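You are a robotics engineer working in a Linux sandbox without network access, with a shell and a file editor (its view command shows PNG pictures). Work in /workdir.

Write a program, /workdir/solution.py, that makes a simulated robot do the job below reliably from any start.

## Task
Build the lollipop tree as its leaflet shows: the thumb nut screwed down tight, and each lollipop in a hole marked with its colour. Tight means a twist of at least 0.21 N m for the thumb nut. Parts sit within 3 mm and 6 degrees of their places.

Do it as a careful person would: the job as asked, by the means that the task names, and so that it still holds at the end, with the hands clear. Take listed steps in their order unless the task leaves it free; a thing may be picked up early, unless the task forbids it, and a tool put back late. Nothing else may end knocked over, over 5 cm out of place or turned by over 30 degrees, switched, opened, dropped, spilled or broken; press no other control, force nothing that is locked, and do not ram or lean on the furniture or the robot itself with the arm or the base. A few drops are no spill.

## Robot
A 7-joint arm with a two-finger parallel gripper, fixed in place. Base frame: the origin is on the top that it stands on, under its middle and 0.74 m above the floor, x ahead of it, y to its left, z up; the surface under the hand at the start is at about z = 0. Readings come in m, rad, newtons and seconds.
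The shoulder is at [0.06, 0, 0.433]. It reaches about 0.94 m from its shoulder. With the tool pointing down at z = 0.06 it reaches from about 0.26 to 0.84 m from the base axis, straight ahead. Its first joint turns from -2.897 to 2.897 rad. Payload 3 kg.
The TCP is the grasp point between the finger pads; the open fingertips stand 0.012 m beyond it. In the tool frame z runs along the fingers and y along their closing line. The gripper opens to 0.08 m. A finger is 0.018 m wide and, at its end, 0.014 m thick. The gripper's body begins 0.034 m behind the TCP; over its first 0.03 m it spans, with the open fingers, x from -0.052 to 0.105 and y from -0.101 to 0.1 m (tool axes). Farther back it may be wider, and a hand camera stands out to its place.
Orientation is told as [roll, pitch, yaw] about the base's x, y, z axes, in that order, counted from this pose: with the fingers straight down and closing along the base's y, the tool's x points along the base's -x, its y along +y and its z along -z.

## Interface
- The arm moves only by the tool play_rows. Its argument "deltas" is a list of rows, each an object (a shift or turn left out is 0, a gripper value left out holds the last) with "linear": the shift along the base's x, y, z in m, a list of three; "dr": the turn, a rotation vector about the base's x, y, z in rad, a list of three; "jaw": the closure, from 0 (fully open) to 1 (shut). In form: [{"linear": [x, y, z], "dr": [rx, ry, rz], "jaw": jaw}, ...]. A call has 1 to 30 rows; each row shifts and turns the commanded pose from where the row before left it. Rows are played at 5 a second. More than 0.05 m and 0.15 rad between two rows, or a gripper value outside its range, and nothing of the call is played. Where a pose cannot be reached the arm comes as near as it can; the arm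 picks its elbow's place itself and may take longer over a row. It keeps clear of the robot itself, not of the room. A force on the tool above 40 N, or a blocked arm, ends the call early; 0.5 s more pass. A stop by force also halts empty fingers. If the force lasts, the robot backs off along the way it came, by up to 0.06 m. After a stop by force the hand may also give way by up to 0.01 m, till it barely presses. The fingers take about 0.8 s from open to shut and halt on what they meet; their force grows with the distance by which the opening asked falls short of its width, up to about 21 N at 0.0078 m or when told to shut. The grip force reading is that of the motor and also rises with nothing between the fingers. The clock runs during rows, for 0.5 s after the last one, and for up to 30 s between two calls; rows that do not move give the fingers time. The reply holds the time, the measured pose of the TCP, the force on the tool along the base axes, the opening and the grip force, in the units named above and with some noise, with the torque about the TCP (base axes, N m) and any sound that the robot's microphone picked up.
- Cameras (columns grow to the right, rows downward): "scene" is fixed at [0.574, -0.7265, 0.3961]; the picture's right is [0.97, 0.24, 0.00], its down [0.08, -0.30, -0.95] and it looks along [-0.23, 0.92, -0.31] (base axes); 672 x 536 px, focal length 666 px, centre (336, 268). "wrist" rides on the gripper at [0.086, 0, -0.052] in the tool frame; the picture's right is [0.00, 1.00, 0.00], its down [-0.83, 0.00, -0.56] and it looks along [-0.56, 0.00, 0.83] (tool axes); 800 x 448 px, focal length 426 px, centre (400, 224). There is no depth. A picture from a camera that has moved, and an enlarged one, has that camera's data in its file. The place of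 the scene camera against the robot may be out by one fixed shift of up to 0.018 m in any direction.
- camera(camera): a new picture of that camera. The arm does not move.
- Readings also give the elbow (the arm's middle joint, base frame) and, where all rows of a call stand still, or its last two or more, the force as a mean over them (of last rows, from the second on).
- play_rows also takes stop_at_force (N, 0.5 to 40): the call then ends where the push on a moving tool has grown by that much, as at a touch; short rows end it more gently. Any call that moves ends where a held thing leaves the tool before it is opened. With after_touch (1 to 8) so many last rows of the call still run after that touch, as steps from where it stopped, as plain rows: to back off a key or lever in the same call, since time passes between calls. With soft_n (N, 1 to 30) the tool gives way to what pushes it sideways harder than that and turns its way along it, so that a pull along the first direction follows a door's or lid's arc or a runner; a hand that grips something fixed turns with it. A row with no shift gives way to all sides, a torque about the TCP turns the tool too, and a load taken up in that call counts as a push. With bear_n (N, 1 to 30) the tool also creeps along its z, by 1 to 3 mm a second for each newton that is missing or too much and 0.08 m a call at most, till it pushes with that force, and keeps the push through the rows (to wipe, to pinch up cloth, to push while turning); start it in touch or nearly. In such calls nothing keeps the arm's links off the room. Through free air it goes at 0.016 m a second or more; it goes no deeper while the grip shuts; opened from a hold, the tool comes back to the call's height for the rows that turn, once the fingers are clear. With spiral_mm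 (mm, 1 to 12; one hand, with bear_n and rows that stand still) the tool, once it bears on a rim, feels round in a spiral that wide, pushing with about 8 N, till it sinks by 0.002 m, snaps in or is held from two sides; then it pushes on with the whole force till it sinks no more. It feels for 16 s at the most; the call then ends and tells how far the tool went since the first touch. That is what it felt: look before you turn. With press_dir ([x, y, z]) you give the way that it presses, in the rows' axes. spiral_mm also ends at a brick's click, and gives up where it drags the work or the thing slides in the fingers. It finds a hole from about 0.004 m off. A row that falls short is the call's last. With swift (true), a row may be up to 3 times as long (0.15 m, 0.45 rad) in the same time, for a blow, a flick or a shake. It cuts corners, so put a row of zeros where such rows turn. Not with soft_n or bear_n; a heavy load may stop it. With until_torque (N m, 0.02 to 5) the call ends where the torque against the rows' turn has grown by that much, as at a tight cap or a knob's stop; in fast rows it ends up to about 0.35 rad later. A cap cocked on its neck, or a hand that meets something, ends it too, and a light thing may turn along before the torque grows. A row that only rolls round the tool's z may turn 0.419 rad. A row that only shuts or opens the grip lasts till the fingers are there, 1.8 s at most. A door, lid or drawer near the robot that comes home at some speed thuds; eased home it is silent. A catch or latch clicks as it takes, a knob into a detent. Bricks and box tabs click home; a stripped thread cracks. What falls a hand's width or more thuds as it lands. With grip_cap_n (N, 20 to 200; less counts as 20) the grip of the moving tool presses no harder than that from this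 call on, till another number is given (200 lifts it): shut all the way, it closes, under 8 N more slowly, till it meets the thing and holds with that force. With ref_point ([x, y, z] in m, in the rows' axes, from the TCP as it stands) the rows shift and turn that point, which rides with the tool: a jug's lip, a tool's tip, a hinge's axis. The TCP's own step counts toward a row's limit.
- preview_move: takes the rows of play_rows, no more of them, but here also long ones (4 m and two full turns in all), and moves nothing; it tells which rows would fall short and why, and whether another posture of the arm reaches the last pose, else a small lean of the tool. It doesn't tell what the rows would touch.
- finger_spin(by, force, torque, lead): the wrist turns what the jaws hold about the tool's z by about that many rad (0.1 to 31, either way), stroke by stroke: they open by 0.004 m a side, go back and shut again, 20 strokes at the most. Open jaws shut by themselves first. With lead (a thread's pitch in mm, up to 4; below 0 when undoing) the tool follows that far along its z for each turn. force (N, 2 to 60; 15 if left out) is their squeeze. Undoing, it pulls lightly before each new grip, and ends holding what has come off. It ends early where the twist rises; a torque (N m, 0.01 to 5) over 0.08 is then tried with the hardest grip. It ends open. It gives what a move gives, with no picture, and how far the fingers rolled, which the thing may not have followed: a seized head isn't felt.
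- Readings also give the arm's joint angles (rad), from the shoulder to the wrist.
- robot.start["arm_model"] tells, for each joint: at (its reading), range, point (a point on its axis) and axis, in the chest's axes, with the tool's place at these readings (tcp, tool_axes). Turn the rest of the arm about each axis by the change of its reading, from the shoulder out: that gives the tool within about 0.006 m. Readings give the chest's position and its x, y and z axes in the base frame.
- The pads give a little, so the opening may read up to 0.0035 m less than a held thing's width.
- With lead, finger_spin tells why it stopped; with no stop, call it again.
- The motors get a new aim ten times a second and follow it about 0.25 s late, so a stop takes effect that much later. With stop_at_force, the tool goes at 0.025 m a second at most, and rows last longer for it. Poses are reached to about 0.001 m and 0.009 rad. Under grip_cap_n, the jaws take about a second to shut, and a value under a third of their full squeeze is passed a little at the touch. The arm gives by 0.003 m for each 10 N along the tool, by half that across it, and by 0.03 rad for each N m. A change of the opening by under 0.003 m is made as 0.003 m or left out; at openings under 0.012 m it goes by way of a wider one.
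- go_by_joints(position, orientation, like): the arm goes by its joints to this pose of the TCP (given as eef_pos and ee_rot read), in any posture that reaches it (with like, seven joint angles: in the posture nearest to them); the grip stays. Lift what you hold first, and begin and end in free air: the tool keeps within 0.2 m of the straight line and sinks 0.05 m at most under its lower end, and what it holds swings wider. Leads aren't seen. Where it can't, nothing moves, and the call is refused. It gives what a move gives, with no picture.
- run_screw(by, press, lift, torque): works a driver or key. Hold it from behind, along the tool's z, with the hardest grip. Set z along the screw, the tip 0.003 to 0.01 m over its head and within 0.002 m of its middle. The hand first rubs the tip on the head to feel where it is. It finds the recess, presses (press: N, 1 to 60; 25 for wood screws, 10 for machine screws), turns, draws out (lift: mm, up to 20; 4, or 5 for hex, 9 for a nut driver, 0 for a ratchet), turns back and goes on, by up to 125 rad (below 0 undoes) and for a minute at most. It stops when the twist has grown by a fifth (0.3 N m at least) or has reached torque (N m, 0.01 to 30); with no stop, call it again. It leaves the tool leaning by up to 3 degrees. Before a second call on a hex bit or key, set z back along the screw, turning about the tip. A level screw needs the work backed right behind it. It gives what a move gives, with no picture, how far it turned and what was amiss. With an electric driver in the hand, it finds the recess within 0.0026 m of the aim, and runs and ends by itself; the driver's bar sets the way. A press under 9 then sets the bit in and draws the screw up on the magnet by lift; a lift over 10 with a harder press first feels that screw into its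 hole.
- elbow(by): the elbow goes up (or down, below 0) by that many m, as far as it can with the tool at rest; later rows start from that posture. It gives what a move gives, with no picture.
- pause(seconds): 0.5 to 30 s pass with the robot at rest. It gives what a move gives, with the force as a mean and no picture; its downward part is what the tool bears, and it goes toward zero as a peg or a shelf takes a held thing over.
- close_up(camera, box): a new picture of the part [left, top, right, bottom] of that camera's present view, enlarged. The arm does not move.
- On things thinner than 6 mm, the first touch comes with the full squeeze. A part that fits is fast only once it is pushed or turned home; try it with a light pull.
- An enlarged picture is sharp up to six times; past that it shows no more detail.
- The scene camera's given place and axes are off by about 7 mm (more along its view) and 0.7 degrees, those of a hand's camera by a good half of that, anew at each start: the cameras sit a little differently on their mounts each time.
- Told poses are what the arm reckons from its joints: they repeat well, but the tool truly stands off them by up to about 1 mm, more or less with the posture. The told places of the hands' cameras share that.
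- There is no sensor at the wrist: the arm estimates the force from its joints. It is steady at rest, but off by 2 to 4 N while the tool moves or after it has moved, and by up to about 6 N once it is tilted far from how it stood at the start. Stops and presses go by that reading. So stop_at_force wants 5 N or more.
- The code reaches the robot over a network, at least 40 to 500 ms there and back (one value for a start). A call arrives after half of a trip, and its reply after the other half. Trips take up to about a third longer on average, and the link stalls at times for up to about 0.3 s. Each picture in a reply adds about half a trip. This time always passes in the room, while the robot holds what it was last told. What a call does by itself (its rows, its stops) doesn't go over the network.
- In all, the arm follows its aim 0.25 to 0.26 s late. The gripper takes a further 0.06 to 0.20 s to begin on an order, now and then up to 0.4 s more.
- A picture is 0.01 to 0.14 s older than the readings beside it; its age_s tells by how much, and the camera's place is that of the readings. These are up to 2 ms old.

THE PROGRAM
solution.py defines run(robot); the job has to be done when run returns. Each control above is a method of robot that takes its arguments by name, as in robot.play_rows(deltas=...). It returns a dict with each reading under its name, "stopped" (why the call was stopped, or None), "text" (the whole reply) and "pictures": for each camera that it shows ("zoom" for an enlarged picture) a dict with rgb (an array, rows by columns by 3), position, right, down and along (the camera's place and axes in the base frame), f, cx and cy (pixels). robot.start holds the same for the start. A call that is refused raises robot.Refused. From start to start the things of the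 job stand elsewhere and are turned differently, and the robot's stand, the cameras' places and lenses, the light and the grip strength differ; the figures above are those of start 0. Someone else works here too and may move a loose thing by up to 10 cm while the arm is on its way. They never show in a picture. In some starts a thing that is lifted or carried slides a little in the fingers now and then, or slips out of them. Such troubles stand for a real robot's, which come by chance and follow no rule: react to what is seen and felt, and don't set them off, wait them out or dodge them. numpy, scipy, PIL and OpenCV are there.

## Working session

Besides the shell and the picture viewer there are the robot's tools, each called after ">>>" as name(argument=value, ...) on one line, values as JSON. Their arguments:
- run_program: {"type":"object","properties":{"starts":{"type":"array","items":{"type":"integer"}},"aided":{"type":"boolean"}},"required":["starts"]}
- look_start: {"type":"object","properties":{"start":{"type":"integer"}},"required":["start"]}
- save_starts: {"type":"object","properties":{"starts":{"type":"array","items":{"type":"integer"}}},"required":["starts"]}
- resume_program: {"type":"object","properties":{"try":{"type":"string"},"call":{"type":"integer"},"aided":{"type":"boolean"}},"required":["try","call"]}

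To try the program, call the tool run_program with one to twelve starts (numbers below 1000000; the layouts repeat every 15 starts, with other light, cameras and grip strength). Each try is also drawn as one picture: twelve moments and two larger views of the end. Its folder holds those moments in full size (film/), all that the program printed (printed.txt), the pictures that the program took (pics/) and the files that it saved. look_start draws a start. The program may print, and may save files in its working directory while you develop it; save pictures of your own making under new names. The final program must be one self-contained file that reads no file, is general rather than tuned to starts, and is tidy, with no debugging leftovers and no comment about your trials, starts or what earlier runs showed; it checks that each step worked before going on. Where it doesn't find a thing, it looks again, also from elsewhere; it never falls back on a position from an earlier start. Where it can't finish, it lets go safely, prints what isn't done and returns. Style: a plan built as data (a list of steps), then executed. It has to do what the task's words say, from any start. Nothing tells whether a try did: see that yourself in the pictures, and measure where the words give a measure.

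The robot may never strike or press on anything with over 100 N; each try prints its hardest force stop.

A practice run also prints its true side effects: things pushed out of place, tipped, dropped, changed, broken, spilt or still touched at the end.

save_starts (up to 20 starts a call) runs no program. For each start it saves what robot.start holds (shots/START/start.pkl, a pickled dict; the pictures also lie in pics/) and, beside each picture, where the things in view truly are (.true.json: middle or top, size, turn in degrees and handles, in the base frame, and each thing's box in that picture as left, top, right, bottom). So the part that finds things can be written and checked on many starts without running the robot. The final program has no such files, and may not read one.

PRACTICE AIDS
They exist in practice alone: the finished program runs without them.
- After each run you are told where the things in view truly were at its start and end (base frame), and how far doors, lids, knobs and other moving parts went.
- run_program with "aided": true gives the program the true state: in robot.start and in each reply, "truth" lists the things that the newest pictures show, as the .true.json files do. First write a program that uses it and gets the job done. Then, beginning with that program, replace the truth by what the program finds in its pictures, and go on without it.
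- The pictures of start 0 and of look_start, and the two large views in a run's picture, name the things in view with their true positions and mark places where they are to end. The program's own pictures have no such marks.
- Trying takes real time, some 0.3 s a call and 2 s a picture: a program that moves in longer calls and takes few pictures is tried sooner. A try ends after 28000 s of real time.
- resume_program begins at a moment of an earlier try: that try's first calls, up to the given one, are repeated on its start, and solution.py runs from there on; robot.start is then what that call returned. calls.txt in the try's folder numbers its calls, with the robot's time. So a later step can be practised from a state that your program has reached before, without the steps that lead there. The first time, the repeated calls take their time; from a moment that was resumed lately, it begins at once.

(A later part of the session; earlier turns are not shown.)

```bash
cd /workdir; cat src/c_robot.py src/h_plan.py
```

```text
# ---------------------------------------------------------------- driving the robot

OPEN_GAP = 0.08


def floats(values):
    return [float(v) for v in values]


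class Arm:
    """The robot, with its readings and its commanded pose kept track of; heights count from the table."""

    def __init__(self, robot):
        self.robot, self.level = robot, 0.0
        self.note(robot.start)
        self.aim = self.place, self.axes

    def note(self, reply):
        self.place = reply["eef_pos"] + self.level * UP
        self.axes = Rotation.from_euler("xyz", reply["ee_rot"]).as_matrix() @ DOWN
        self.q, self.gap = np.array(reply["joint angles"]), reply["finger_gap"]

    def set_level(self, level):
        rise, self.level = (level - self.level) * UP, level
        self.place, self.aim = self.place + rise, (self.aim[0] + rise, self.aim[1])

    def call(self, control, **arguments):
        try:
            reply = getattr(self.robot, control)(**arguments)
        except self.robot.Refused as refusal:
            raise Trouble(f"{control} was refused: {refusal}") from None
        if "eef_pos" in reply:
            self.note(reply)
        return reply

    def play(self, rows, **options):
        """Plays rows, and tells whether they were cut short."""
        reply = self.call("play_rows", deltas=rows, **options)
        for row in rows:
            self.aim = self.aim[0] + row.get("linear", 0), turned(row.get("dr", (0, 0, 0))) @ self.aim[1]
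        cut = reply["stopped"] is not None or "out of reach" in reply["text"]
        if cut or "bear_n" in options:
            self.aim = self.place, self.axes
        return cut

    def move(self, places, axes=None, step=0.025, **options):
        """Straight legs through the places, turning on the first; tells whether they were cut short."""
        rows, turn = [], np.zeros(3) if axes is None else turn_between(self.aim[1], axes)
        for shift in np.diff(np.vstack([self.aim[0], places]), axis=0):
            count = int(max(norm(shift) / step, norm(turn) / 0.1)) + 1
            rows += [{"linear": floats(shift / count), "dr": floats(turn / count)}] * count
            turn = np.zeros(3)
        return any(self.play(rows[k:k + 30], **options) for k in range(0, len(rows), 30))

    def grip(self, gap):
        self.play([{"jaw": float(np.clip(1 - gap / OPEN_GAP, 0, 1))}])

    def go(self, goal):
        """A straight move of the joints, made in shorter legs where a long one is refused."""
        place, axes = tool_pose(goal)
        length = np.abs(goal - self.q).max()
        if length < 1.4:
            try:
                reply = self.call("go_by_joints", position=floats(place), like=floats(goal),
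                                  orientation=floats(Rotation.from_matrix(axes @ DOWN).as_euler("xyz")))
            except Trouble:
                if length < 0.3:
                    if self.move(place + self.level * UP, axes):
                        raise
                    return
            else:
                if reply["stopped"] is not None:
                    self.aim = self.place, self.axes
                    raise Trouble("the arm was stopped on its way")
                self.aim = place + self.level * UP, axes
                return
        for q in np.linspace(self.q, goal, max(2, int(length / 1.2) + 1) + 1)[1:]:
            self.go(q)


# ---------------------------------------------------------------- planning to take and to leave things

HANDY_COST = 3.5


@dataclass(frozen=True)
class Holds:
    """Ways to hold a thing: its places and axes in the tool's frame, and how much each is disliked."""
    places: np.ndarray
    axes: np.ndarray
    costs: np.ndarray
    width: float  # the opening that is read when it is held
    gaps: tuple  # openings for coming and going, the widest first

    def only(self, held):
        return replace(self, places=held.place[None], axes=held.axes[None], costs=np.zeros(1))


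@dataclass
class Way:
    """Straight legs of the tool away from a pose, as the shifts to their corners, and the posture at their end."""
    shifts: np.ndarray
    q: np.ndarray


@dataclass(eq=False)
class Visit:
    """A pose in which the hand takes or leaves a thing, with its ways there when empty and when loaded."""
    thing: Thing
    holds: Holds
    place: np.ndarray
    axes: np.ndarray
    gap: float
    empty: Way
    loaded: Way
    cost: float

    @property
    def held(self):
        return self.thing.seen_from(self.place, self.axes)


def spins(degrees):
    return rad(np.arange(0, 360, degrees))


def first(found):
    return next(iter(found), None)


def tool_poses(places, axes, held_places, held_axes):
    """Where the tool is when a thing that it holds so stands so."""
    tools = axes @ np.swapaxes(held_axes, -1, -2)
    return places - (tools @ held_places[..., None])[..., 0], tools


def upright_holds(height, pitches, width, gaps):
    """Holds on a standing thing's axis at a height, with the hand leaning by the pitches, the first one liked best."""
    axes = np.swapaxes(ry(rad(pitches)) @ DOWN, 1, 2)
    return Holds(-height * axes[..., 2], axes, 2 * np.abs(rad(pitches) - rad(pitches[0])), width, gaps)


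def tier_holds(kind, pitches=(57, 50, 64, 72, 40, 30)):
    return upright_holds(kind.height - 0.012, pitches, 2 * kind.hub + 0.0005, (0.06, 0.05))


def nut_holds(pitches=(0,)):
    return upright_holds(0.016, pitches, 0.0305, (0.052, 0.044, 0.039))


def lying(colour, middle, way):
    """A lollipop that lies on the table with its stick pointing that way."""
    slope = np.arccos((STICK_RADIUS - HEAD_HEIGHT) / STICK_REACH)
    return Lollipop(colour, middle + HEAD_HEIGHT * UP - 0.034 * heading(way), rz(way) @ ry(slope))


def standing(colour, hole):
    return Lollipop(colour, hole + (STICK_REACH - HOLE_DEPTH) * UP, DOWN)


def candidates(things, holds, turns):
    """Tool poses for every thing, hold and turn about the thing's axis, with the thing's and the hold's number."""
    t, h, turn = grid(np.arange(len(things)), np.arange(len(holds.costs)), turns)
    places, axes = (np.array([getattr(thing, key) for thing in things]) for key in ("place", "axes"))
    return *tool_poses(places[t], axes[t] @ rz(turn), holds.places[h], holds.axes[h]), t, h


def lollipop_holds(pitches, skews, offsets, stations, width, gaps):
    """Holds by the stick's angles from the fingers, the grasped point's offset and its station along the stick."""
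    pitch, skew, k, station = grid(rad(pitches), rad(skews), np.arange(len(offsets)), stations)
    axes, offset = ry(pitch) @ rx(skew), np.array(offsets)[k]
    costs = 1.5 * np.abs(skew) + (norm(offset * (1.5, 0, 1)) / 0.009) ** 2 + 10 * (station - stations[0])
    holds = Holds(offset - station[:, None] * axes[..., 2], axes, costs, width, gaps)
    shape = Lollipop("", np.zeros(3), np.eye(3)).shape()
    hands = tool_poses(np.zeros(3), np.eye(3), holds.places, axes)
    free = (hand_clearance(shape, *hands, width + 0.003) > -0.001) & (hand_clearance(shape, *hands, gaps[-1]) > 0.0005)
    heights = hand_height(*candidates([lying("", np.zeros(3), 0.0)], holds, spins(15))[:2], gaps[-1])
    free &= heights.reshape(len(costs), -1).max(1) > -0.006
    return Holds(holds.places[free], axes[free], costs[free], width, gaps)


POST_HOLDS = upright_holds(0.128, (0, 15, 30), POST_SIDE, (0.04,))
HEAD_OFFSETS = (0, 0, 0), (0, 0, 0.003), (-0.003, 0, 0.005), (0, 0, 0.007)
HEAD_GRIP = 0.0256, (0.042, 0.036, 0.032)
PLAIN_HOLDS = lollipop_holds([39, 29, 49], [0], HEAD_OFFSETS[2:3], [0.0], *HEAD_GRIP)
PLANTING_HOLDS = lollipop_holds(np.arange(24, 57, 5.0), np.arange(-24, 25, 12), HEAD_OFFSETS, [0.0], *HEAD_GRIP)
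SHIFTING_HOLDS = (
    lollipop_holds(np.arange(-165, 180, 15), np.arange(-45, 46, 15), HEAD_OFFSETS[1:], [0.0], *HEAD_GRIP),
    lollipop_holds(np.arange(-165, 180, 15), [-75, -65, -55, -45, 45, 55, 65, 75],
                   [(x, 0, z) for x in (-0.0055, -0.003, 0, 0.003, 0.0055) for z in (0.005, 0.0075, 0.009)],
                   [0.0], *HEAD_GRIP),
    lollipop_holds(np.r_[-150:-29:15, 30:151:15], [0], [(0, 0, z) for z in (0.003, 0.006, 0.0075, 0.009)],
                   [0.04, 0.05, 0.06, 0.068], 0.003, (0.022, 0.013)),
)


def fitting_holds(camera, thing):
    """The holds with which a thing is built in; of a lollipop the camera has to see the whole stick."""
    if not isinstance(thing, Lollipop):
        return tier_holds(thing.kind) if isinstance(thing, Tier) else nut_holds()
    border = camera.border(PLANTING_HOLDS.places + STICK_REACH * PLANTING_HOLDS.axes[..., 2])
    costs = PLANTING_HOLDS.costs + np.where(border > 25, np.maximum(0, 1 - border / 80) ** 2, np.inf)
    return replace(PLANTING_HOLDS, costs=costs)


def shifting_holds(thing):
    """The families of holds with which a thing can be moved over the table."""
    if isinstance(thing, Lollipop):
        return SHIFTING_HOLDS
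    return [tier_holds(thing.kind, (30, 0, 15, 45, 60, 72)) if isinstance(thing, Tier)
            else nut_holds((0, 15, 30, 45, -15, -30))]


def rate_poses(room, places, axes, costs, gap, least, near=None, most=2000):
    """The costs of tool poses with tightness and awkwardness added (infinite: impossible), and their postures."""
    height, postures = hand_height(places, axes, gap), np.zeros((len(places), 7))
    costs = costs + np.where(height > 0.0003, 0.6 * np.maximum(0, 1 - height / 0.003) ** 2, np.inf)
    k = np.flatnonzero(np.isfinite(costs))
    if len(k):
        middle = places[k].mean(0)
        gaps = hand_clearance((room + STAND + POLE).around(middle, 0.21 + norm(places[k] - middle).max()),
                              places[k], axes[k], gap)
        costs[k] += np.where(gaps > least, 2 * np.maximum(0, 1 - gaps / 0.012) ** 2, np.inf)
    order = np.argsort(costs)[:np.isfinite(costs).sum()]
    costs[order[most:]] = np.inf
    for k in np.array_split(order[:most], len(order[:most]) // 400 + 1):
        postures[k], effort = best_postures(room, places[k], axes[k], near)
        costs[k] += effort
    return costs, postures


def likeness(places, axes, place, turn):
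    """1 for tool poses that are the same as the given one, falling to 0 as they differ."""
    return np.exp(-(norm(places - place) / 0.03) ** 2 - 2 * (3 - (axes * turn).sum((1, 2))))


def legs_away(axes, loaded, rise):
    """Ways out from a pose, the plainest first."""
    back = -axes[:, 2]
    backing = [[0.07 * back], [0.07 * back, 0.07 * UP], [0.03 * back, 0.1 * UP], [0.13 * back]]
    rising = [[0.08 * UP], [0.15 * UP]]
    aside = [[length * heading(bearing(back) + turn), *then] for length in (0.05, 0.12)
             for turn in rad([0, 45, -45, 90, -90, 135, -135, 180]) for then in ([0.1 * UP], [])]
    if rise:
        return [[rise * UP] + legs for legs in [[], [0.04 * UP]] + backing + rising + aside]
    return ((rising + backing if loaded else backing + rising)
            + [[start] + legs for legs in aside for start in (0.032 * UP, 0.008 * UP, 0.035 * back)])


def find_way(room, q, gap, load=None, rise=0.0):
    """A way out from a posture on which nothing gets tighter than it is there."""
    place, axes = tool_pose(q)
    near = (room + STAND + POLE).around(place, 0.45)

    def gaps_at(shifts):
        poses = place + shifts, np.broadcast_to(axes, (len(shifts), 3, 3))
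        found = np.minimum(hand_clearance(near, *poses, gap), 4 * hand_height(*poses, gap))
        return np.column_stack([found] + ([] if load is None else [load_clearance(near, *poses, load)]))

    needed = np.minimum(gaps_at(np.zeros((1, 3))), 0.005) - 0.001
    if rise:
        needed[:, 1:][needed[:, 1:] < 0] = -1  # what is threaded on or stuck in something
    for legs in legs_away(axes, load is not None, rise):
        corners = np.cumsum([np.zeros(3)] + legs, 0)
        between = np.vstack([np.linspace(a, b, int(norm(b - a) / 0.007) + 2) for a, b in zip(corners, corners[1:])])
        if gaps_at(corners[-1:]).min() > 0.016 and all((gaps_at(part) > needed).all() for part in (between[2::5], between)):
            path = track(q, place + corners[1:], axes)
            if path is not None and np.min(arm_clearance(room, path)) > 0:
                return Way(corners, path[-1])
    return None


def visits(bench, room, things, holds, turns, dislike=None, least=0.0015, rise=0.0):
    """Visits at which the hand holds one of the things where it stands or is to stand, the best first."""
    places, axes, t, h = candidates(things, holds, turns)
    costs = holds.costs[h] + (0 if dislike is None else dislike(places, axes, t))
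    for setback in bench.setbacks:
        costs = costs + 3 * likeness(places, axes, setback.place, setback.axes) + (norm(places - setback.place) < 0.02)
    costs, postures = rate_poses(room, places, axes, costs, holds.gaps[-1], least, bench.arm.q, most=600)
    for _ in range(10):
        k = costs.argmin()
        if np.isinf(costs[k]):
            return
        thing, pose = things[t[k]], (places[k:k + 1], axes[k:k + 1])
        rooms = [min(hand_clearance(room + STAND, *pose, gap)[0], 4 * hand_height(*pose, gap)[0], 0.004) for gap in holds.gaps]
        gap = holds.gaps[np.argmax(np.array(rooms) > rooms[-1] - 0.0004)]
        load = thing.seen_from(places[k], axes[k]).shape().balls
        loaded = find_way(room, postures[k], holds.width, load, rise)
        empty = loaded and find_way(room + thing.shape(), postures[k], gap)
        if empty:
            yield Visit(thing, holds, places[k], axes[k], gap, empty, loaded, costs[k])
        costs += 2 * likeness(places, axes, places[k], axes[k])
        costs[k] = np.inf


def tiers_on(foot):
    return [Tier(name, at_height(foot.place, kind.seat), foot.axes) for name, kind in TIERS.items()]


def grown_tree(foot):
    """The room that the tree will take when it is finished."""
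    return sum((tier.shape() for tier in tiers_on(foot)),
               Shape(drums=[foot.drum(0.088, 0.06, 0.134), foot.drum(0.052, 0.1, 0.194)]))


def drawing_out(bench, thing):
    """How far a thing has to go straight up before it is free."""
    if isinstance(thing, Lollipop):
        return 0.045 * (thing.stick[2] < -0.95)
    return (STUD_TOP + 0.03 - thing.place[2]) * (thing.place[2] > 0.03 and bench.on_post(thing))


def picks(bench, room, thing, holds, least=0.0015, dislike=None):
    return visits(bench, room, [thing], holds, spins(10), dislike, least, drawing_out(bench, thing))


def fittings(bench, room, targets, holds, turns, dislike=None):
    return visits(bench, room, targets, holds, turns, dislike, 0.001, drawing_out(bench, targets[0]))


def fit_for(room, target, holds, turns):
    """The holds, each with the cost added of bringing the thing to its target with it."""
    places, axes, _, h = candidates([target], holds, turns)
    costs = rate_poses(room, places, axes, holds.costs[h], holds.gaps[-1], 0.003)[0]
    return replace(holds, costs=costs.reshape(len(holds.costs), -1).min(1))


def resting_places(bench, thing):
    """Poses for the thing on free parts of the table from which it is easy to take again, and their costs."""
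    place, yaw = bench.leaflet
    tall = sum(map(grown_tree, bench.named("foot")), leaflet_shape(place, yaw) + STAND)
    room = sum(map(grown_tree, bench.named("foot")), bench.room(thing))
    spots = np.column_stack(grid(np.arange(-0.42, 0.46, 0.025), np.arange(-0.46, -0.07, 0.025), [0]))
    spots = place + spots @ rz(yaw).T
    free = (room + STAND).distance(spots + HEAD_HEIGHT * UP) - thing.radius
    costs = (np.where(free > 0.005, 4 * np.maximum(0, 1 - free / 0.09) ** 2, np.inf) + 4 * np.abs(norm(spots) - 0.52)
             + 6 * np.maximum(0, 1 - tall.solid_distance(spots + 0.07 * UP) / 0.2) ** 2 + norm(spots - bench.arm.place))
    things, prices = [], []
    for _ in range(6):
        spot = spots[costs.argmin()]
        if isinstance(thing, Lollipop):
            things += [lying(thing.name, spot, way) for way in spins(30)]
        else:
            things += [replace(thing, place=spot, axes=np.eye(3))]
        prices += [costs.min()] * (len(things) - len(prices))
        costs[norm(spots - spot) < 0.1] = np.inf
    holds = PLAIN_HOLDS if isinstance(thing, Lollipop) else fitting_holds(bench.camera, thing)
    places, axes, _, _ = candidates(things, holds, [np.pi] if isinstance(thing, Lollipop) else spins(30))
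    retaking = rate_poses(room, places, axes, 0.0, holds.gaps[0], 0.008)[0].reshape(len(things), -1)
    return things, prices + np.minimum(np.sort(retaking)[:, 1], 6)


def layings(bench, held, holds, places=None):
    """Visits at which the held thing can be put down; a lollipop may be let go a little above the table."""
    things, costs = places or resting_places(bench, held)
    lifts = (0.001, 0.004, 0.008) if isinstance(held, Lollipop) else (0.0,)
    costs = (costs[:, None] + 150 * np.array(lifts)).ravel()
    return visits(bench, bench.room(), [thing.shifted(lift * UP) for thing in things for lift in lifts], holds.only(held),
                  spins(15), lambda places, axes, t: costs[t], least=0.005)


def standing_in(bench, colour):
    """A lollipop as it is to stand in each free hole of the colour, those nearest the robot first."""
    holes = [tier.holes()[k][1] for (tier, k), taken in zip(bench.holes(colour), bench.planted(colour)) if not taken]
    return [standing(colour, hole) for hole in sorted(holes, key=norm)]


def plantings(bench, targets, holds):
    """Visits at which a lollipop is planted, liked less for a later target and where the tree hides the stick."""
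    room = bench.room()

    def dislike(places, axes, t):
        eyes = places + axes @ bench.camera.seat + 0.025 * UP
        tips = np.array([target.tip + 0.025 * UP for target in targets])[t]
        lines = np.concatenate([np.linspace(tips + rise * UP, eyes, 12) for rise in (0.0, 0.015, 0.03)])
        return 2.0 * t + 2.5 * (room.around(targets[0].place, 0.35).distance(lines).min(0) < 0.004)

    return fittings(bench, room, targets, holds, spins(7.5), dislike)


def cheapest(found):
    return min(filter(None, found), key=lambda visit: visit.cost, default=None)


def pick_for_planting(bench, colour):
    """The best visit to a loose lollipop that gives a hold with which it can go into a hole, or None."""
    for target in standing_in(bench, colour):
        holds = fit_for(bench.room(), target, fitting_holds(bench.camera, target), spins(15))
        spare = holds.costs.min()
        offers = [pick for lollipop in bench.loose(colour)
                  for pick in islice(picks(bench, bench.room(lollipop), lollipop, holds), 3) if pick.cost < spare + 4.5]
        for pick in sorted(offers, key=lambda pick: pick.cost):
            if first(plantings(bench, [target], holds.only(pick.held))):
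                return pick
    return None


def pick_for_post(bench, thing, target, turns, dislike=None):
    """A visit to a tier or the nut that gives a hold with which it can go on the post, or None."""
    room, holds = bench.room(thing), fitting_holds(bench.camera, thing)
    return first(pick for pick in picks(bench, room, thing, fit_for(room, target, holds, spins(15)), dislike=dislike)
                 if first(fittings(bench, room, [target], holds.only(pick.held), turns)))


def pick_for_shifting(bench, thing, room, least):
    """A visit to the thing that gives a hold with which it can be laid down in a better place, or None."""
    found = [pick for holds in shifting_holds(thing) for pick in islice(picks(bench, room, thing, holds, least), 5)]
    places = resting_places(bench, thing) if found else None
    return first(pick for pick in sorted(found, key=lambda pick: pick.cost)
                 if first(layings(bench, pick.held, pick.holds, places)))


def crowding(bench):
    """The parts so near the foot that the tree would keep the hand from them."""
    foot = bench.find("foot")
    parts = bench.loose(*LOLLIPOP_COLOURS) + bench.named("nut") + bench.named("small tier")
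    room = bench.room(*parts, *bench.named("large tier")) + grown_tree(foot)
    return [part for part in parts if norm((part.place - foot.place)[:2]) < 0.22
            and not first(picks(bench, room, part, fitting_holds(bench.camera, part), 0.003))]


def site_cost(bench, foot):
    """How hard it would be to plant in the worst hole of a tree built on this foot."""
    tiers, worst = tiers_on(foot), 0.0
    room = sum((part.shape() for part in (foot, *tiers)), leaflet_shape(*bench.leaflet))
    for colour in LOLLIPOP_COLOURS:
        for hole in sorted((hole for tier in tiers for mark, hole in tier.holes() if mark == colour), key=norm):
            lollipop = standing(colour, hole)
            visit = first(fittings(bench, room, [lollipop], PLAIN_HOLDS, spins(15)))
            worst, room = max(worst, visit.cost if visit else 20.0), room + lollipop.shape()
    return worst


def better_site(bench):
    """The foot slid clear of the robot's stand and the leaflet, if some hole is hard to reach where it is."""
    foot = bench.find("foot")
    now = site_cost(bench, foot)
    if now < HANDY_COST:
        return None
    reach, way = grid(np.arange(0, 0.15, 0.02), spins(15))
    paths = np.linspace(foot.place, foot.place + reach[:, None] * heading(way), 12)
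    gaps = bench.room(foot).distance(paths + HEAD_HEIGHT * UP).min(0)
    from_stand, from_leaflet = (shape.solid_distance(paths[-1] + 0.08 * UP) for shape in (STAND, leaflet_shape(*bench.leaflet)))
    cramped = np.maximum(0, 0.3 - from_stand) ** 2 + 2 * np.maximum(0, 0.21 - from_leaflet) ** 2 + 0.05 * reach ** 2
    spot = paths[-1, np.where(gaps > min(gaps[0] - 0.001, FOOT_RADIUS + 0.008), cramped, np.inf).argmin()]
    costs = {Foot("foot", spot, rz(foot.yaw + turn)): abs(turn) for turn in rad([0, 15, -15, 30, -30, 45])}
    costs = {site: cost + site_cost(bench, site) for site, cost in costs.items()}
    return min(costs, key=costs.get) if min(costs.values()) < now - 1 else None
```

```bash
cd /workdir; cat src/i_hand.py src/j_steps.py
```

```text
# ---------------------------------------------------------------- taking and leaving things

EMPTY_GAP = 0.0012


def need(visit, what):
    if visit is None:
        raise NoWay(f"there is no way to {what}")
    return visit


def come_in(bench, way, place, axes, short=0.0):
    """Feels its way in from the end of a way to a pose, or to a little short of it."""
    arm, bench.way_out = bench.arm, place + way.shifts
    goal = place + short * unit(way.shifts[1])
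    for _ in range(2):
        corners = bench.way_out[1:1 + present_leg(bench)][::-1]
        if not arm.move(np.vstack([corners, goal]), axes, stop_at_force=8) or norm(arm.place - goal) < 0.003:
            return
    raise Trouble("the hand met something on its way in")


def present_leg(bench):
    away, lengths = norm(bench.way_out - bench.arm.place), norm(np.diff(bench.way_out, axis=0))
    return int(np.argmin(away[:-1] + away[1:] - lengths))


def withdraw(bench):
    if bench.way_out is not None:
        corners, bench.way_out = bench.way_out[1 + present_leg(bench):], None
        if bench.arm.move(corners, step=0.02):
            raise Trouble("the hand was stopped on its way out")


def approach(bench, visit):
    """Brings the open fingers round a thing after a last look at it, and returns the thing as seen."""
    bench.setbacks.append(visit)
    bench.arm.grip(visit.gap)
    bench.travel(visit.empty.q)
    seen = bench.look_again(visit.thing, bench.picture())
    come_in(bench, visit.empty, *tool_poses(seen.place, seen.axes, visit.held.place, visit.held.axes))
    return seen


def take(bench, visit):
    arm, seen = bench.arm, approach(bench, visit)
    arm.grip(0)
    if arm.gap < EMPTY_GAP or abs(arm.gap - visit.holds.width) > 0.004:
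        arm.grip(visit.gap)
        raise Trouble(f"the fingers did not get the {seen.title}")
    held = seen.seen_from(arm.place, arm.axes)
    bench.held, bench.holds = held.shifted((visit.held.place - held.place) * (0, 1, 0)), visit.holds
    bench.things.remove(visit.thing)
    bench.way_out = arm.aim[0] + visit.loaded.shifts
    withdraw(bench)
    check_hold(bench)
    bench.setbacks.pop()


def check_hold(bench):
    if bench.arm.gap < max(EMPTY_GAP, bench.holds.width - 0.005):
        raise Trouble(f"the {bench.held.title} slipped in the fingers")


def travel_to(bench, offers, what):
    """Carries the held thing to the start of the way in of the first visit that it can get to, and returns that."""
    for visit in islice(offers, 4):
        with suppress(NoWay):
            bench.travel(visit.loaded.q)
            return visit
    raise NoWay(f"there is no way to {what}")


def carry(bench, offers):
    visit = travel_to(bench, offers, f"fit the {bench.held.title}")
    check_hold(bench)
    bench.held = visit.held
    return visit


def press_down(bench, place, step, force):
    """Goes down to a little below the place or to a touch, and tells how far above the place the tool stopped."""
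    arm = bench.arm
    arm.move(at_height(arm.aim[0], place[2] - 0.006), step=step, stop_at_force=force)
    check_hold(bench)
    return arm.place[2] - place[2]


def let_go(bench, visit, thing):
    bench.arm.grip(visit.gap)
    bench.held = None
    bench.things.append(thing)
    bench.way_out = bench.arm.aim[0] + visit.empty.shifts
    withdraw(bench)


def put_down(bench):
    """Puts the held thing on a free part of the table, and returns it."""
    visit = travel_to(bench, layings(bench, bench.held, bench.holds), f"put the {bench.held.title} down")
    with suppress(Trouble):
        come_in(bench, visit.loaded, visit.place, visit.axes)
    thing = visit.thing
    if isinstance(thing, Lollipop):
        thing = replace(thing, place=at_height(thing.place, HEAD_HEIGHT))
    let_go(bench, visit, thing)
    return thing


def shift(bench, visit):
    """Moves a thing to where it is easy to take."""
    take(bench, visit)
    thing = put_down(bench)
    seen = bench.look_again(thing, bench.picture(), reaches=WIDE)
    thing.place, thing.axes = seen.place, seen.axes


def pick_of_neighbour(bench, things):
    """A visit by which a lollipop that keeps the hand from one of the things can be shifted, or None."""
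    loose = bench.loose(*LOLLIPOP_COLOURS)
    for thing in things:
        visit = pick_for_shifting(bench, thing, bench.room(thing, *loose), 0.001)
        if visit:
            places = visit.place + np.vstack([np.linspace(0, way.shifts[1], 6) for way in (visit.empty, visit.loaded)])
            poses, load = (places, np.broadcast_to(visit.axes, (12, 3, 3))), visit.held.shape().balls
            gaps = {other: min(hand_clearance(other.shape(), *poses, visit.gap).min(),
                               (other.shape().distance(carried(*poses, load[:, :3])) - load[:, 3]).min())
                    for other in loose if other is not thing}
            for other in sorted((other for other in gaps if gaps[other] < 0.02), key=gaps.get):
                pick = pick_for_shifting(bench, other, bench.room(other), 0.0005)
                if pick:
                    return pick
    return None


def make_room_for(bench, things):
    """Shifts one of the things, or a lollipop that is in their way, to where it is easy to take."""
    def pick_of_one(least, *ignored):
        return cheapest(pick_for_shifting(bench, thing, bench.room(thing, *ignored), least) for thing in things)

    shift(bench, need(pick_of_one(0.0015) or pick_of_neighbour(bench, things) or pick_of_one(-0.0005)
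                      or pick_of_one(-0.0005, *bench.loose(*LOLLIPOP_COLOURS)), f"take the {things[0].title}"))


def take_stock(bench):
    """Gets the hand clear and empty, and looks at everything."""
    arm = bench.arm
    with suppress(Trouble):
        withdraw(bench)
    if bench.held is not None and arm.gap > EMPTY_GAP:
        put_down(bench)
    bench.held = None
    for rise in (0.16, 0.1, 0.05) if arm.place[2] < 0.2 else ():
        path = track(arm.q, [arm.place + rise * UP], arm.axes)
        gaps = None if path is None else clearance(bench.room(), path, arm.gap)
        if path is not None and gaps.min() > min(gaps[0], 0.01) - 0.001:
            arm.move(arm.aim[0] + rise * UP)
            break
    bench.survey()
    bench.known, bench.checked, bench.post_measured = True, True, False


def abandon(bench):
    """Sets down what is still in the hand, straight below, and lifts the hand clear."""
    if bench.held is not None:
        arm = bench.arm
        arm.move(at_height(arm.aim[0], 0.0), stop_at_force=6)
        arm.grip(bench.holds.gaps[0])
        arm.move(arm.aim[0] + 0.15 * UP)


# ---------------------------------------------------------------- the steps

TIGHT_TWIST, GIVE = 0.3, 0.0014
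TIP_SEARCH = (0, 0), (0, 0), (1, 0), (-1, 0), (2, 0), (-2, 0), (0, 1), (0, -1)


def measure_post(bench):
    """Looks down on the post for its exact place and the heading of its flats."""
    foot = bench.find("foot")
    distance, azimuth, tilt, roll = grid([0.15, 0.19, 0.25], spins(45), rad([0, 6, 12]), spins(20))
    distance, azimuth, tilt, roll = (a[(tilt > 0) | (azimuth == 0)] for a in (distance, azimuth, tilt, roll))
    view = bench.look_at(foot.place + POST_SHOULDER * UP, distance, azimuth, tilt, roll, 8 * distance + 8 * tilt)
    seen = bench.look_again(foot, view, reaches=WIDE)
    post = find_post(bench.zoom(view, seen.world(circle(0.016, POST_SHOULDER))), seen)
    foot.place, foot.axes, bench.post_measured = post.place, post.axes, True


def slide_foot(bench, site):
    """Moves the foot by its post, just clear of the table."""
    arm, foot, lift = bench.arm, bench.find("foot"), 0.008 * UP
    room = bench.room(foot)
    for visit in visits(bench, room, [foot], POST_HOLDS, spins(90)):
        place, axes = tool_poses(site.place, site.axes, visit.held.place, visit.held.axes)
        above = settle(visit.empty.q, place + visit.empty.shifts[-1], axes)
        path = None if above is None else track(above, [place], axes)
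        if path is not None and clearance(room, path, visit.gap).min() > 0.01:
            take(bench, replace(visit, loaded=replace(visit.loaded, shifts=np.array([0 * lift, lift]))))
            arm.move(place + lift, axes, step=0.012)
            arm.move(arm.aim[0] - 1.2 * lift, stop_at_force=8)
            foot, bench.post_measured = bench.held.moved(arm.place, arm.axes), False
            return let_go(bench, visit, Foot("foot", at_height(foot.place, 0), rz(foot.yaw)))
    raise NoWay("there is no way to slide the foot")


def clear_site(bench):
    """Shifts a part from beside the foot, as long as there is one that the tree would keep the hand from."""
    parts = crowding(bench)
    if parts:
        return make_room_for(bench, parts)
    bench.cleared_at = bench.find("foot").place


def place_foot(bench):
    """Slides the foot to where the hand can reach all the holes, unless it stands so."""
    measure_post(bench)
    site = better_site(bench)
    if site:
        return slide_foot(bench, site)
    bench.handy_at = bench.find("foot").place


def foot_stayed(bench, place):
    """Whether the foot still stands at the place, or has been built on."""
    built_on = bench.nut_tight or any(map(bench.on_post, bench.named("large tier")))
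    return built_on or (place is not None and any(norm(foot.place - place) < 0.01 for foot in bench.named("foot")))


def measure_held_tier(bench):
    view = bench.picture()
    tier = fit(bench.held.moved(*view.hand), [view], ANYHOW, WIDE, (0.002, 0.04))
    if not confirmed(tier, [view]):
        raise Trouble(f"the {tier.name} is askew in the fingers")
    bench.held = fit(tier.taken_as(WholeTier), [view], ANYHOW, FINE, (0.001, 0.02)).taken_as(Tier).seen_from(*view.hand)


def feel_for_post(bench):
    bench.arm.play([{}] * 5, bear_n=10, spiral_mm=4, press_dir=[0, 0, -1])


def mount_tier(bench, name):
    if not bench.post_measured and not bench.mounted("large tier") and not bench.on_post(bench.find(name)):
        measure_post(bench)
    tier, foot = bench.find(name), bench.find("foot")
    seat = Tier(name, at_height(foot.place, tier.kind.seat), foot.axes)
    pick = pick_for_post(bench, tier, seat, spins(90),
                         lambda places, axes, _: 0.6 * np.abs(wrap(bearing(axes[..., 2]) - tier.yaw, np.pi / 2)))
    if pick is None:
        return make_room_for(bench, [tier])
    take(bench, pick)
    measure_held_tier(bench)
    visit = carry(bench, fittings(bench, bench.room(), [seat], bench.holds.only(bench.held), spins(90)))
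    measure_held_tier(bench)
    place, axes = tool_poses(seat.place, seat.axes, bench.held.place, bench.held.axes)
    come_in(bench, visit.loaded, place, axes, short=STUD_TOP + 0.006 - seat.place[2])
    for attempt in range(4):
        above = press_down(bench, place, 0.004, 10)
        if above < 0.003:
            break
        if attempt % 2:
            feel_for_post(bench)
    if abs(above) > 0.004:
        raise Trouble(f"the {name} did not slide down to its seat")
    let_go(bench, visit, seat)
    bench.follow_tree(seat, bench.picture())


def stroke_room(bench, place):
    """How much a hand over the post is disliked for what its strokes would pass, and for a wrist with no turn left."""
    turns = rz(spins(10)) @ DOWN
    gaps = hand_clearance(bench.room(*bench.named("nut"), *bench.named("foot")) + STAND, np.tile(place, (36, 1)), turns, 0.048)

    def dislike(places, axes, _):
        swept = wrap(bearing(axes[:, None, :, 0]) - bearing(turns[..., 0]) - 1.4)
        return np.where(np.abs(swept) < 1.6, 3 * np.maximum(0, 1 - gaps / 0.012) ** 2, 0).max(1)
    return dislike


def screw_nut(bench):
    arm, nut = bench.arm, bench.find("nut")
    seat = Nut("nut", at_height(bench.find("foot").place, NUT_SEAT), np.eye(3))
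    strokes = stroke_room(bench, seat.place + 0.016 * UP)
    if bench.on_post(nut):
        visit = need(first(picks(bench, bench.room(nut), nut, nut_holds(), dislike=strokes)), "reach the nut")
        approach(bench, visit)
        bench.things.remove(nut)
    else:
        pick = pick_for_post(bench, nut, seat, spins(10))
        if pick is None:
            return make_room_for(bench, [nut])
        take(bench, pick)
        visit = carry(bench, fittings(bench, bench.room(), [seat], bench.holds.only(bench.held), spins(10), strokes))
        axis = bench.follow_tree(bench.find("small tier"), bench.picture()).place
        place, axes = tool_poses(at_height(axis, NUT_SEAT), seat.axes, bench.held.place, bench.held.axes)
        come_in(bench, visit.loaded, place, axes, short=STUD_TOP + 0.006 - NUT_SEAT)
        if press_down(bench, place, 0.002, 6) > 0.011:
            feel_for_post(bench)
        if not 0.002 < arm.place[2] - place[2] < 0.012:
            raise Trouble("the nut did not settle on the stud")
    bench.held = None
    bench.things.append(seat)
    for _ in range(6):
        reply = arm.call("finger_spin", by=31, force=15, torque=TIGHT_TWIST, lead=THREAD_PITCH_MM)
        if reply["stopped"]:
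            break
    arm.aim = arm.place, arm.axes
    bench.way_out = arm.place + np.array([0 * UP, 0.06 * UP])
    withdraw(bench)
    view = bench.picture()
    for name in TIERS:
        bench.follow_tree(bench.find(name), view)
    height = bench.look_again(seat, view, (2,), WIDE).place[2]
    if "torque" not in (reply["stopped"] or "") or abs(height - NUT_SEAT) > 0.003:
        raise Trouble("the nut did not come tight in its seat")
    bench.nut_tight = True


def hover_over_hole(bench, colour):
    """Holds the lollipop upright with its tip just over a free hole, and returns the visit and a picture from there."""
    for _ in range(3):
        withdraw(bench)
        visit = carry(bench, plantings(bench, standing_in(bench, colour), bench.holds.only(bench.held)))
        views = [bench.picture()]
        come_in(bench, visit.loaded, visit.place, visit.axes, short=HOLE_DEPTH + 0.01)
        views.append(bench.picture())
        bench.held = find_held_lollipop(views, visit.held)
        if norm(bench.held.stick - visit.held.stick) < 0.06 and norm(bench.held.place - visit.held.place) < 0.003:
            break
    return visit, views[-1]


def put_tip_in(bench, hole):
    """Lowers the stick into the hole; where its tip lands beside the hole, tries again round that spot."""
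    arm = bench.arm
    for offset in TIP_SEARCH:
        sight = unit(bench.held.tip - bench.camera.seat)
        aim = hole + 0.004 * UP + rz(bearing(arm.axes @ sight)) @ (*offset, 0) * 0.0035
        for _ in range(3):
            miss = aim - bench.held.moved(arm.place, arm.axes).tip
            if norm(miss) < 0.0008:
                break
            arm.move(arm.aim[0] + miss, step=0.004)
        if press_down(bench, arm.place - (HOLE_DEPTH + 0.004) * UP, 0.002, 6) < HOLE_DEPTH / 2:
            return
        depth = (hole[2] - GIVE - bench.held.moved(arm.place, arm.axes).tip[2]) / (arm.axes @ sight)[2]
        if offset == (0, 0):
            bench.held = bench.held.shifted(np.clip(0.7 * depth, -0.004, 0.004) * sight)
        arm.move(arm.aim[0] + 0.005 * UP)
    raise Trouble(f"the {bench.held.title} did not find its hole")


def plant_lollipop(bench, colour):
    if not bench.loose(colour) or not standing_in(bench, colour):
        raise Trouble(f"no {colour} lollipop or no hole for it was found")
    pick = pick_for_planting(bench, colour)
    if pick is None:
        return make_room_for(bench, bench.loose(colour))
    take(bench, pick)
    bench.setbacks.append(pick)
    bench.held = find_held_lollipop([bench.picture()], bench.held)
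    visit, view = hover_over_hole(bench, colour)
    tier, k = min(bench.holes(colour), key=lambda hole: norm(hole[0].holes()[hole[1]][1] - visit.thing.tip))
    put_tip_in(bench, bench.follow_tree(tier, view).holes()[k][1])
    lollipop = standing(colour, tier.holes()[k][1])
    let_go(bench, visit, lollipop)
    bench.look_again(lollipop.taken_as(WrappedHead), bench.picture(), FREE, WIDE)
    bench.setbacks.remove(pick)


def planted_enough(bench, colour, count):
    return sum(map(bool, bench.planted(colour))) >= count


# ---------------------------------------------------------------- the plan

@dataclass(frozen=True)
class Step:
    goal: str
    act: Callable
    done: Callable
    vital: bool = True  # whether the later steps depend on it
    patience: int = 18  # each try uses up one, and a trouble two more


PLAN = [
    Step("the parts found", take_stock, lambda bench: bench.known, patience=60),
    Step("room round the foot", clear_site, lambda bench: foot_stayed(bench, bench.cleared_at), vital=False),
    Step("the foot within reach", place_foot, lambda bench: foot_stayed(bench, bench.handy_at), vital=False, patience=9),
    *(Step(f"the {name} on the post", partial(mount_tier, name=name), partial(Bench.mounted, name=name))
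      for name in TIERS),
    Step("the thumb nut tight", screw_nut, lambda bench: bench.nut_tight),
    *(Step(f"{colour} lollipop {count} in its hole", partial(plant_lollipop, colour=colour),
           partial(planted_enough, colour=colour, count=count), vital=False)
      for colour in LOLLIPOP_COLOURS for count in (1, 2, 3, 4)),
    Step("the tree looked over", take_stock, lambda bench: bench.checked),
]


def next_step(bench, spent):
    """The first step that is not done and is still worth a try, or None."""
    for step in PLAN:
        if not step.done(bench):
            if spent[step] < step.patience:
                return step
            if step.vital:
                return None
    return None


def run(robot):
    bench, spent = Bench(robot), Counter()
    while step := next_step(bench, spent):
        spent[step] += 1
        bench.checked = False
        try:
            step.act(bench)
        except Trouble as trouble:
            print(f"{step.goal}: {trouble}; looking again")
            spent[step] += 2
            bench.known = False
    with suppress(Trouble):
        abandon(bench)
    undone = [step.goal for step in PLAN if not step.done(bench)]
    print("Not done: " + "; ".join(undone) if undone else "The tree is built.")
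```

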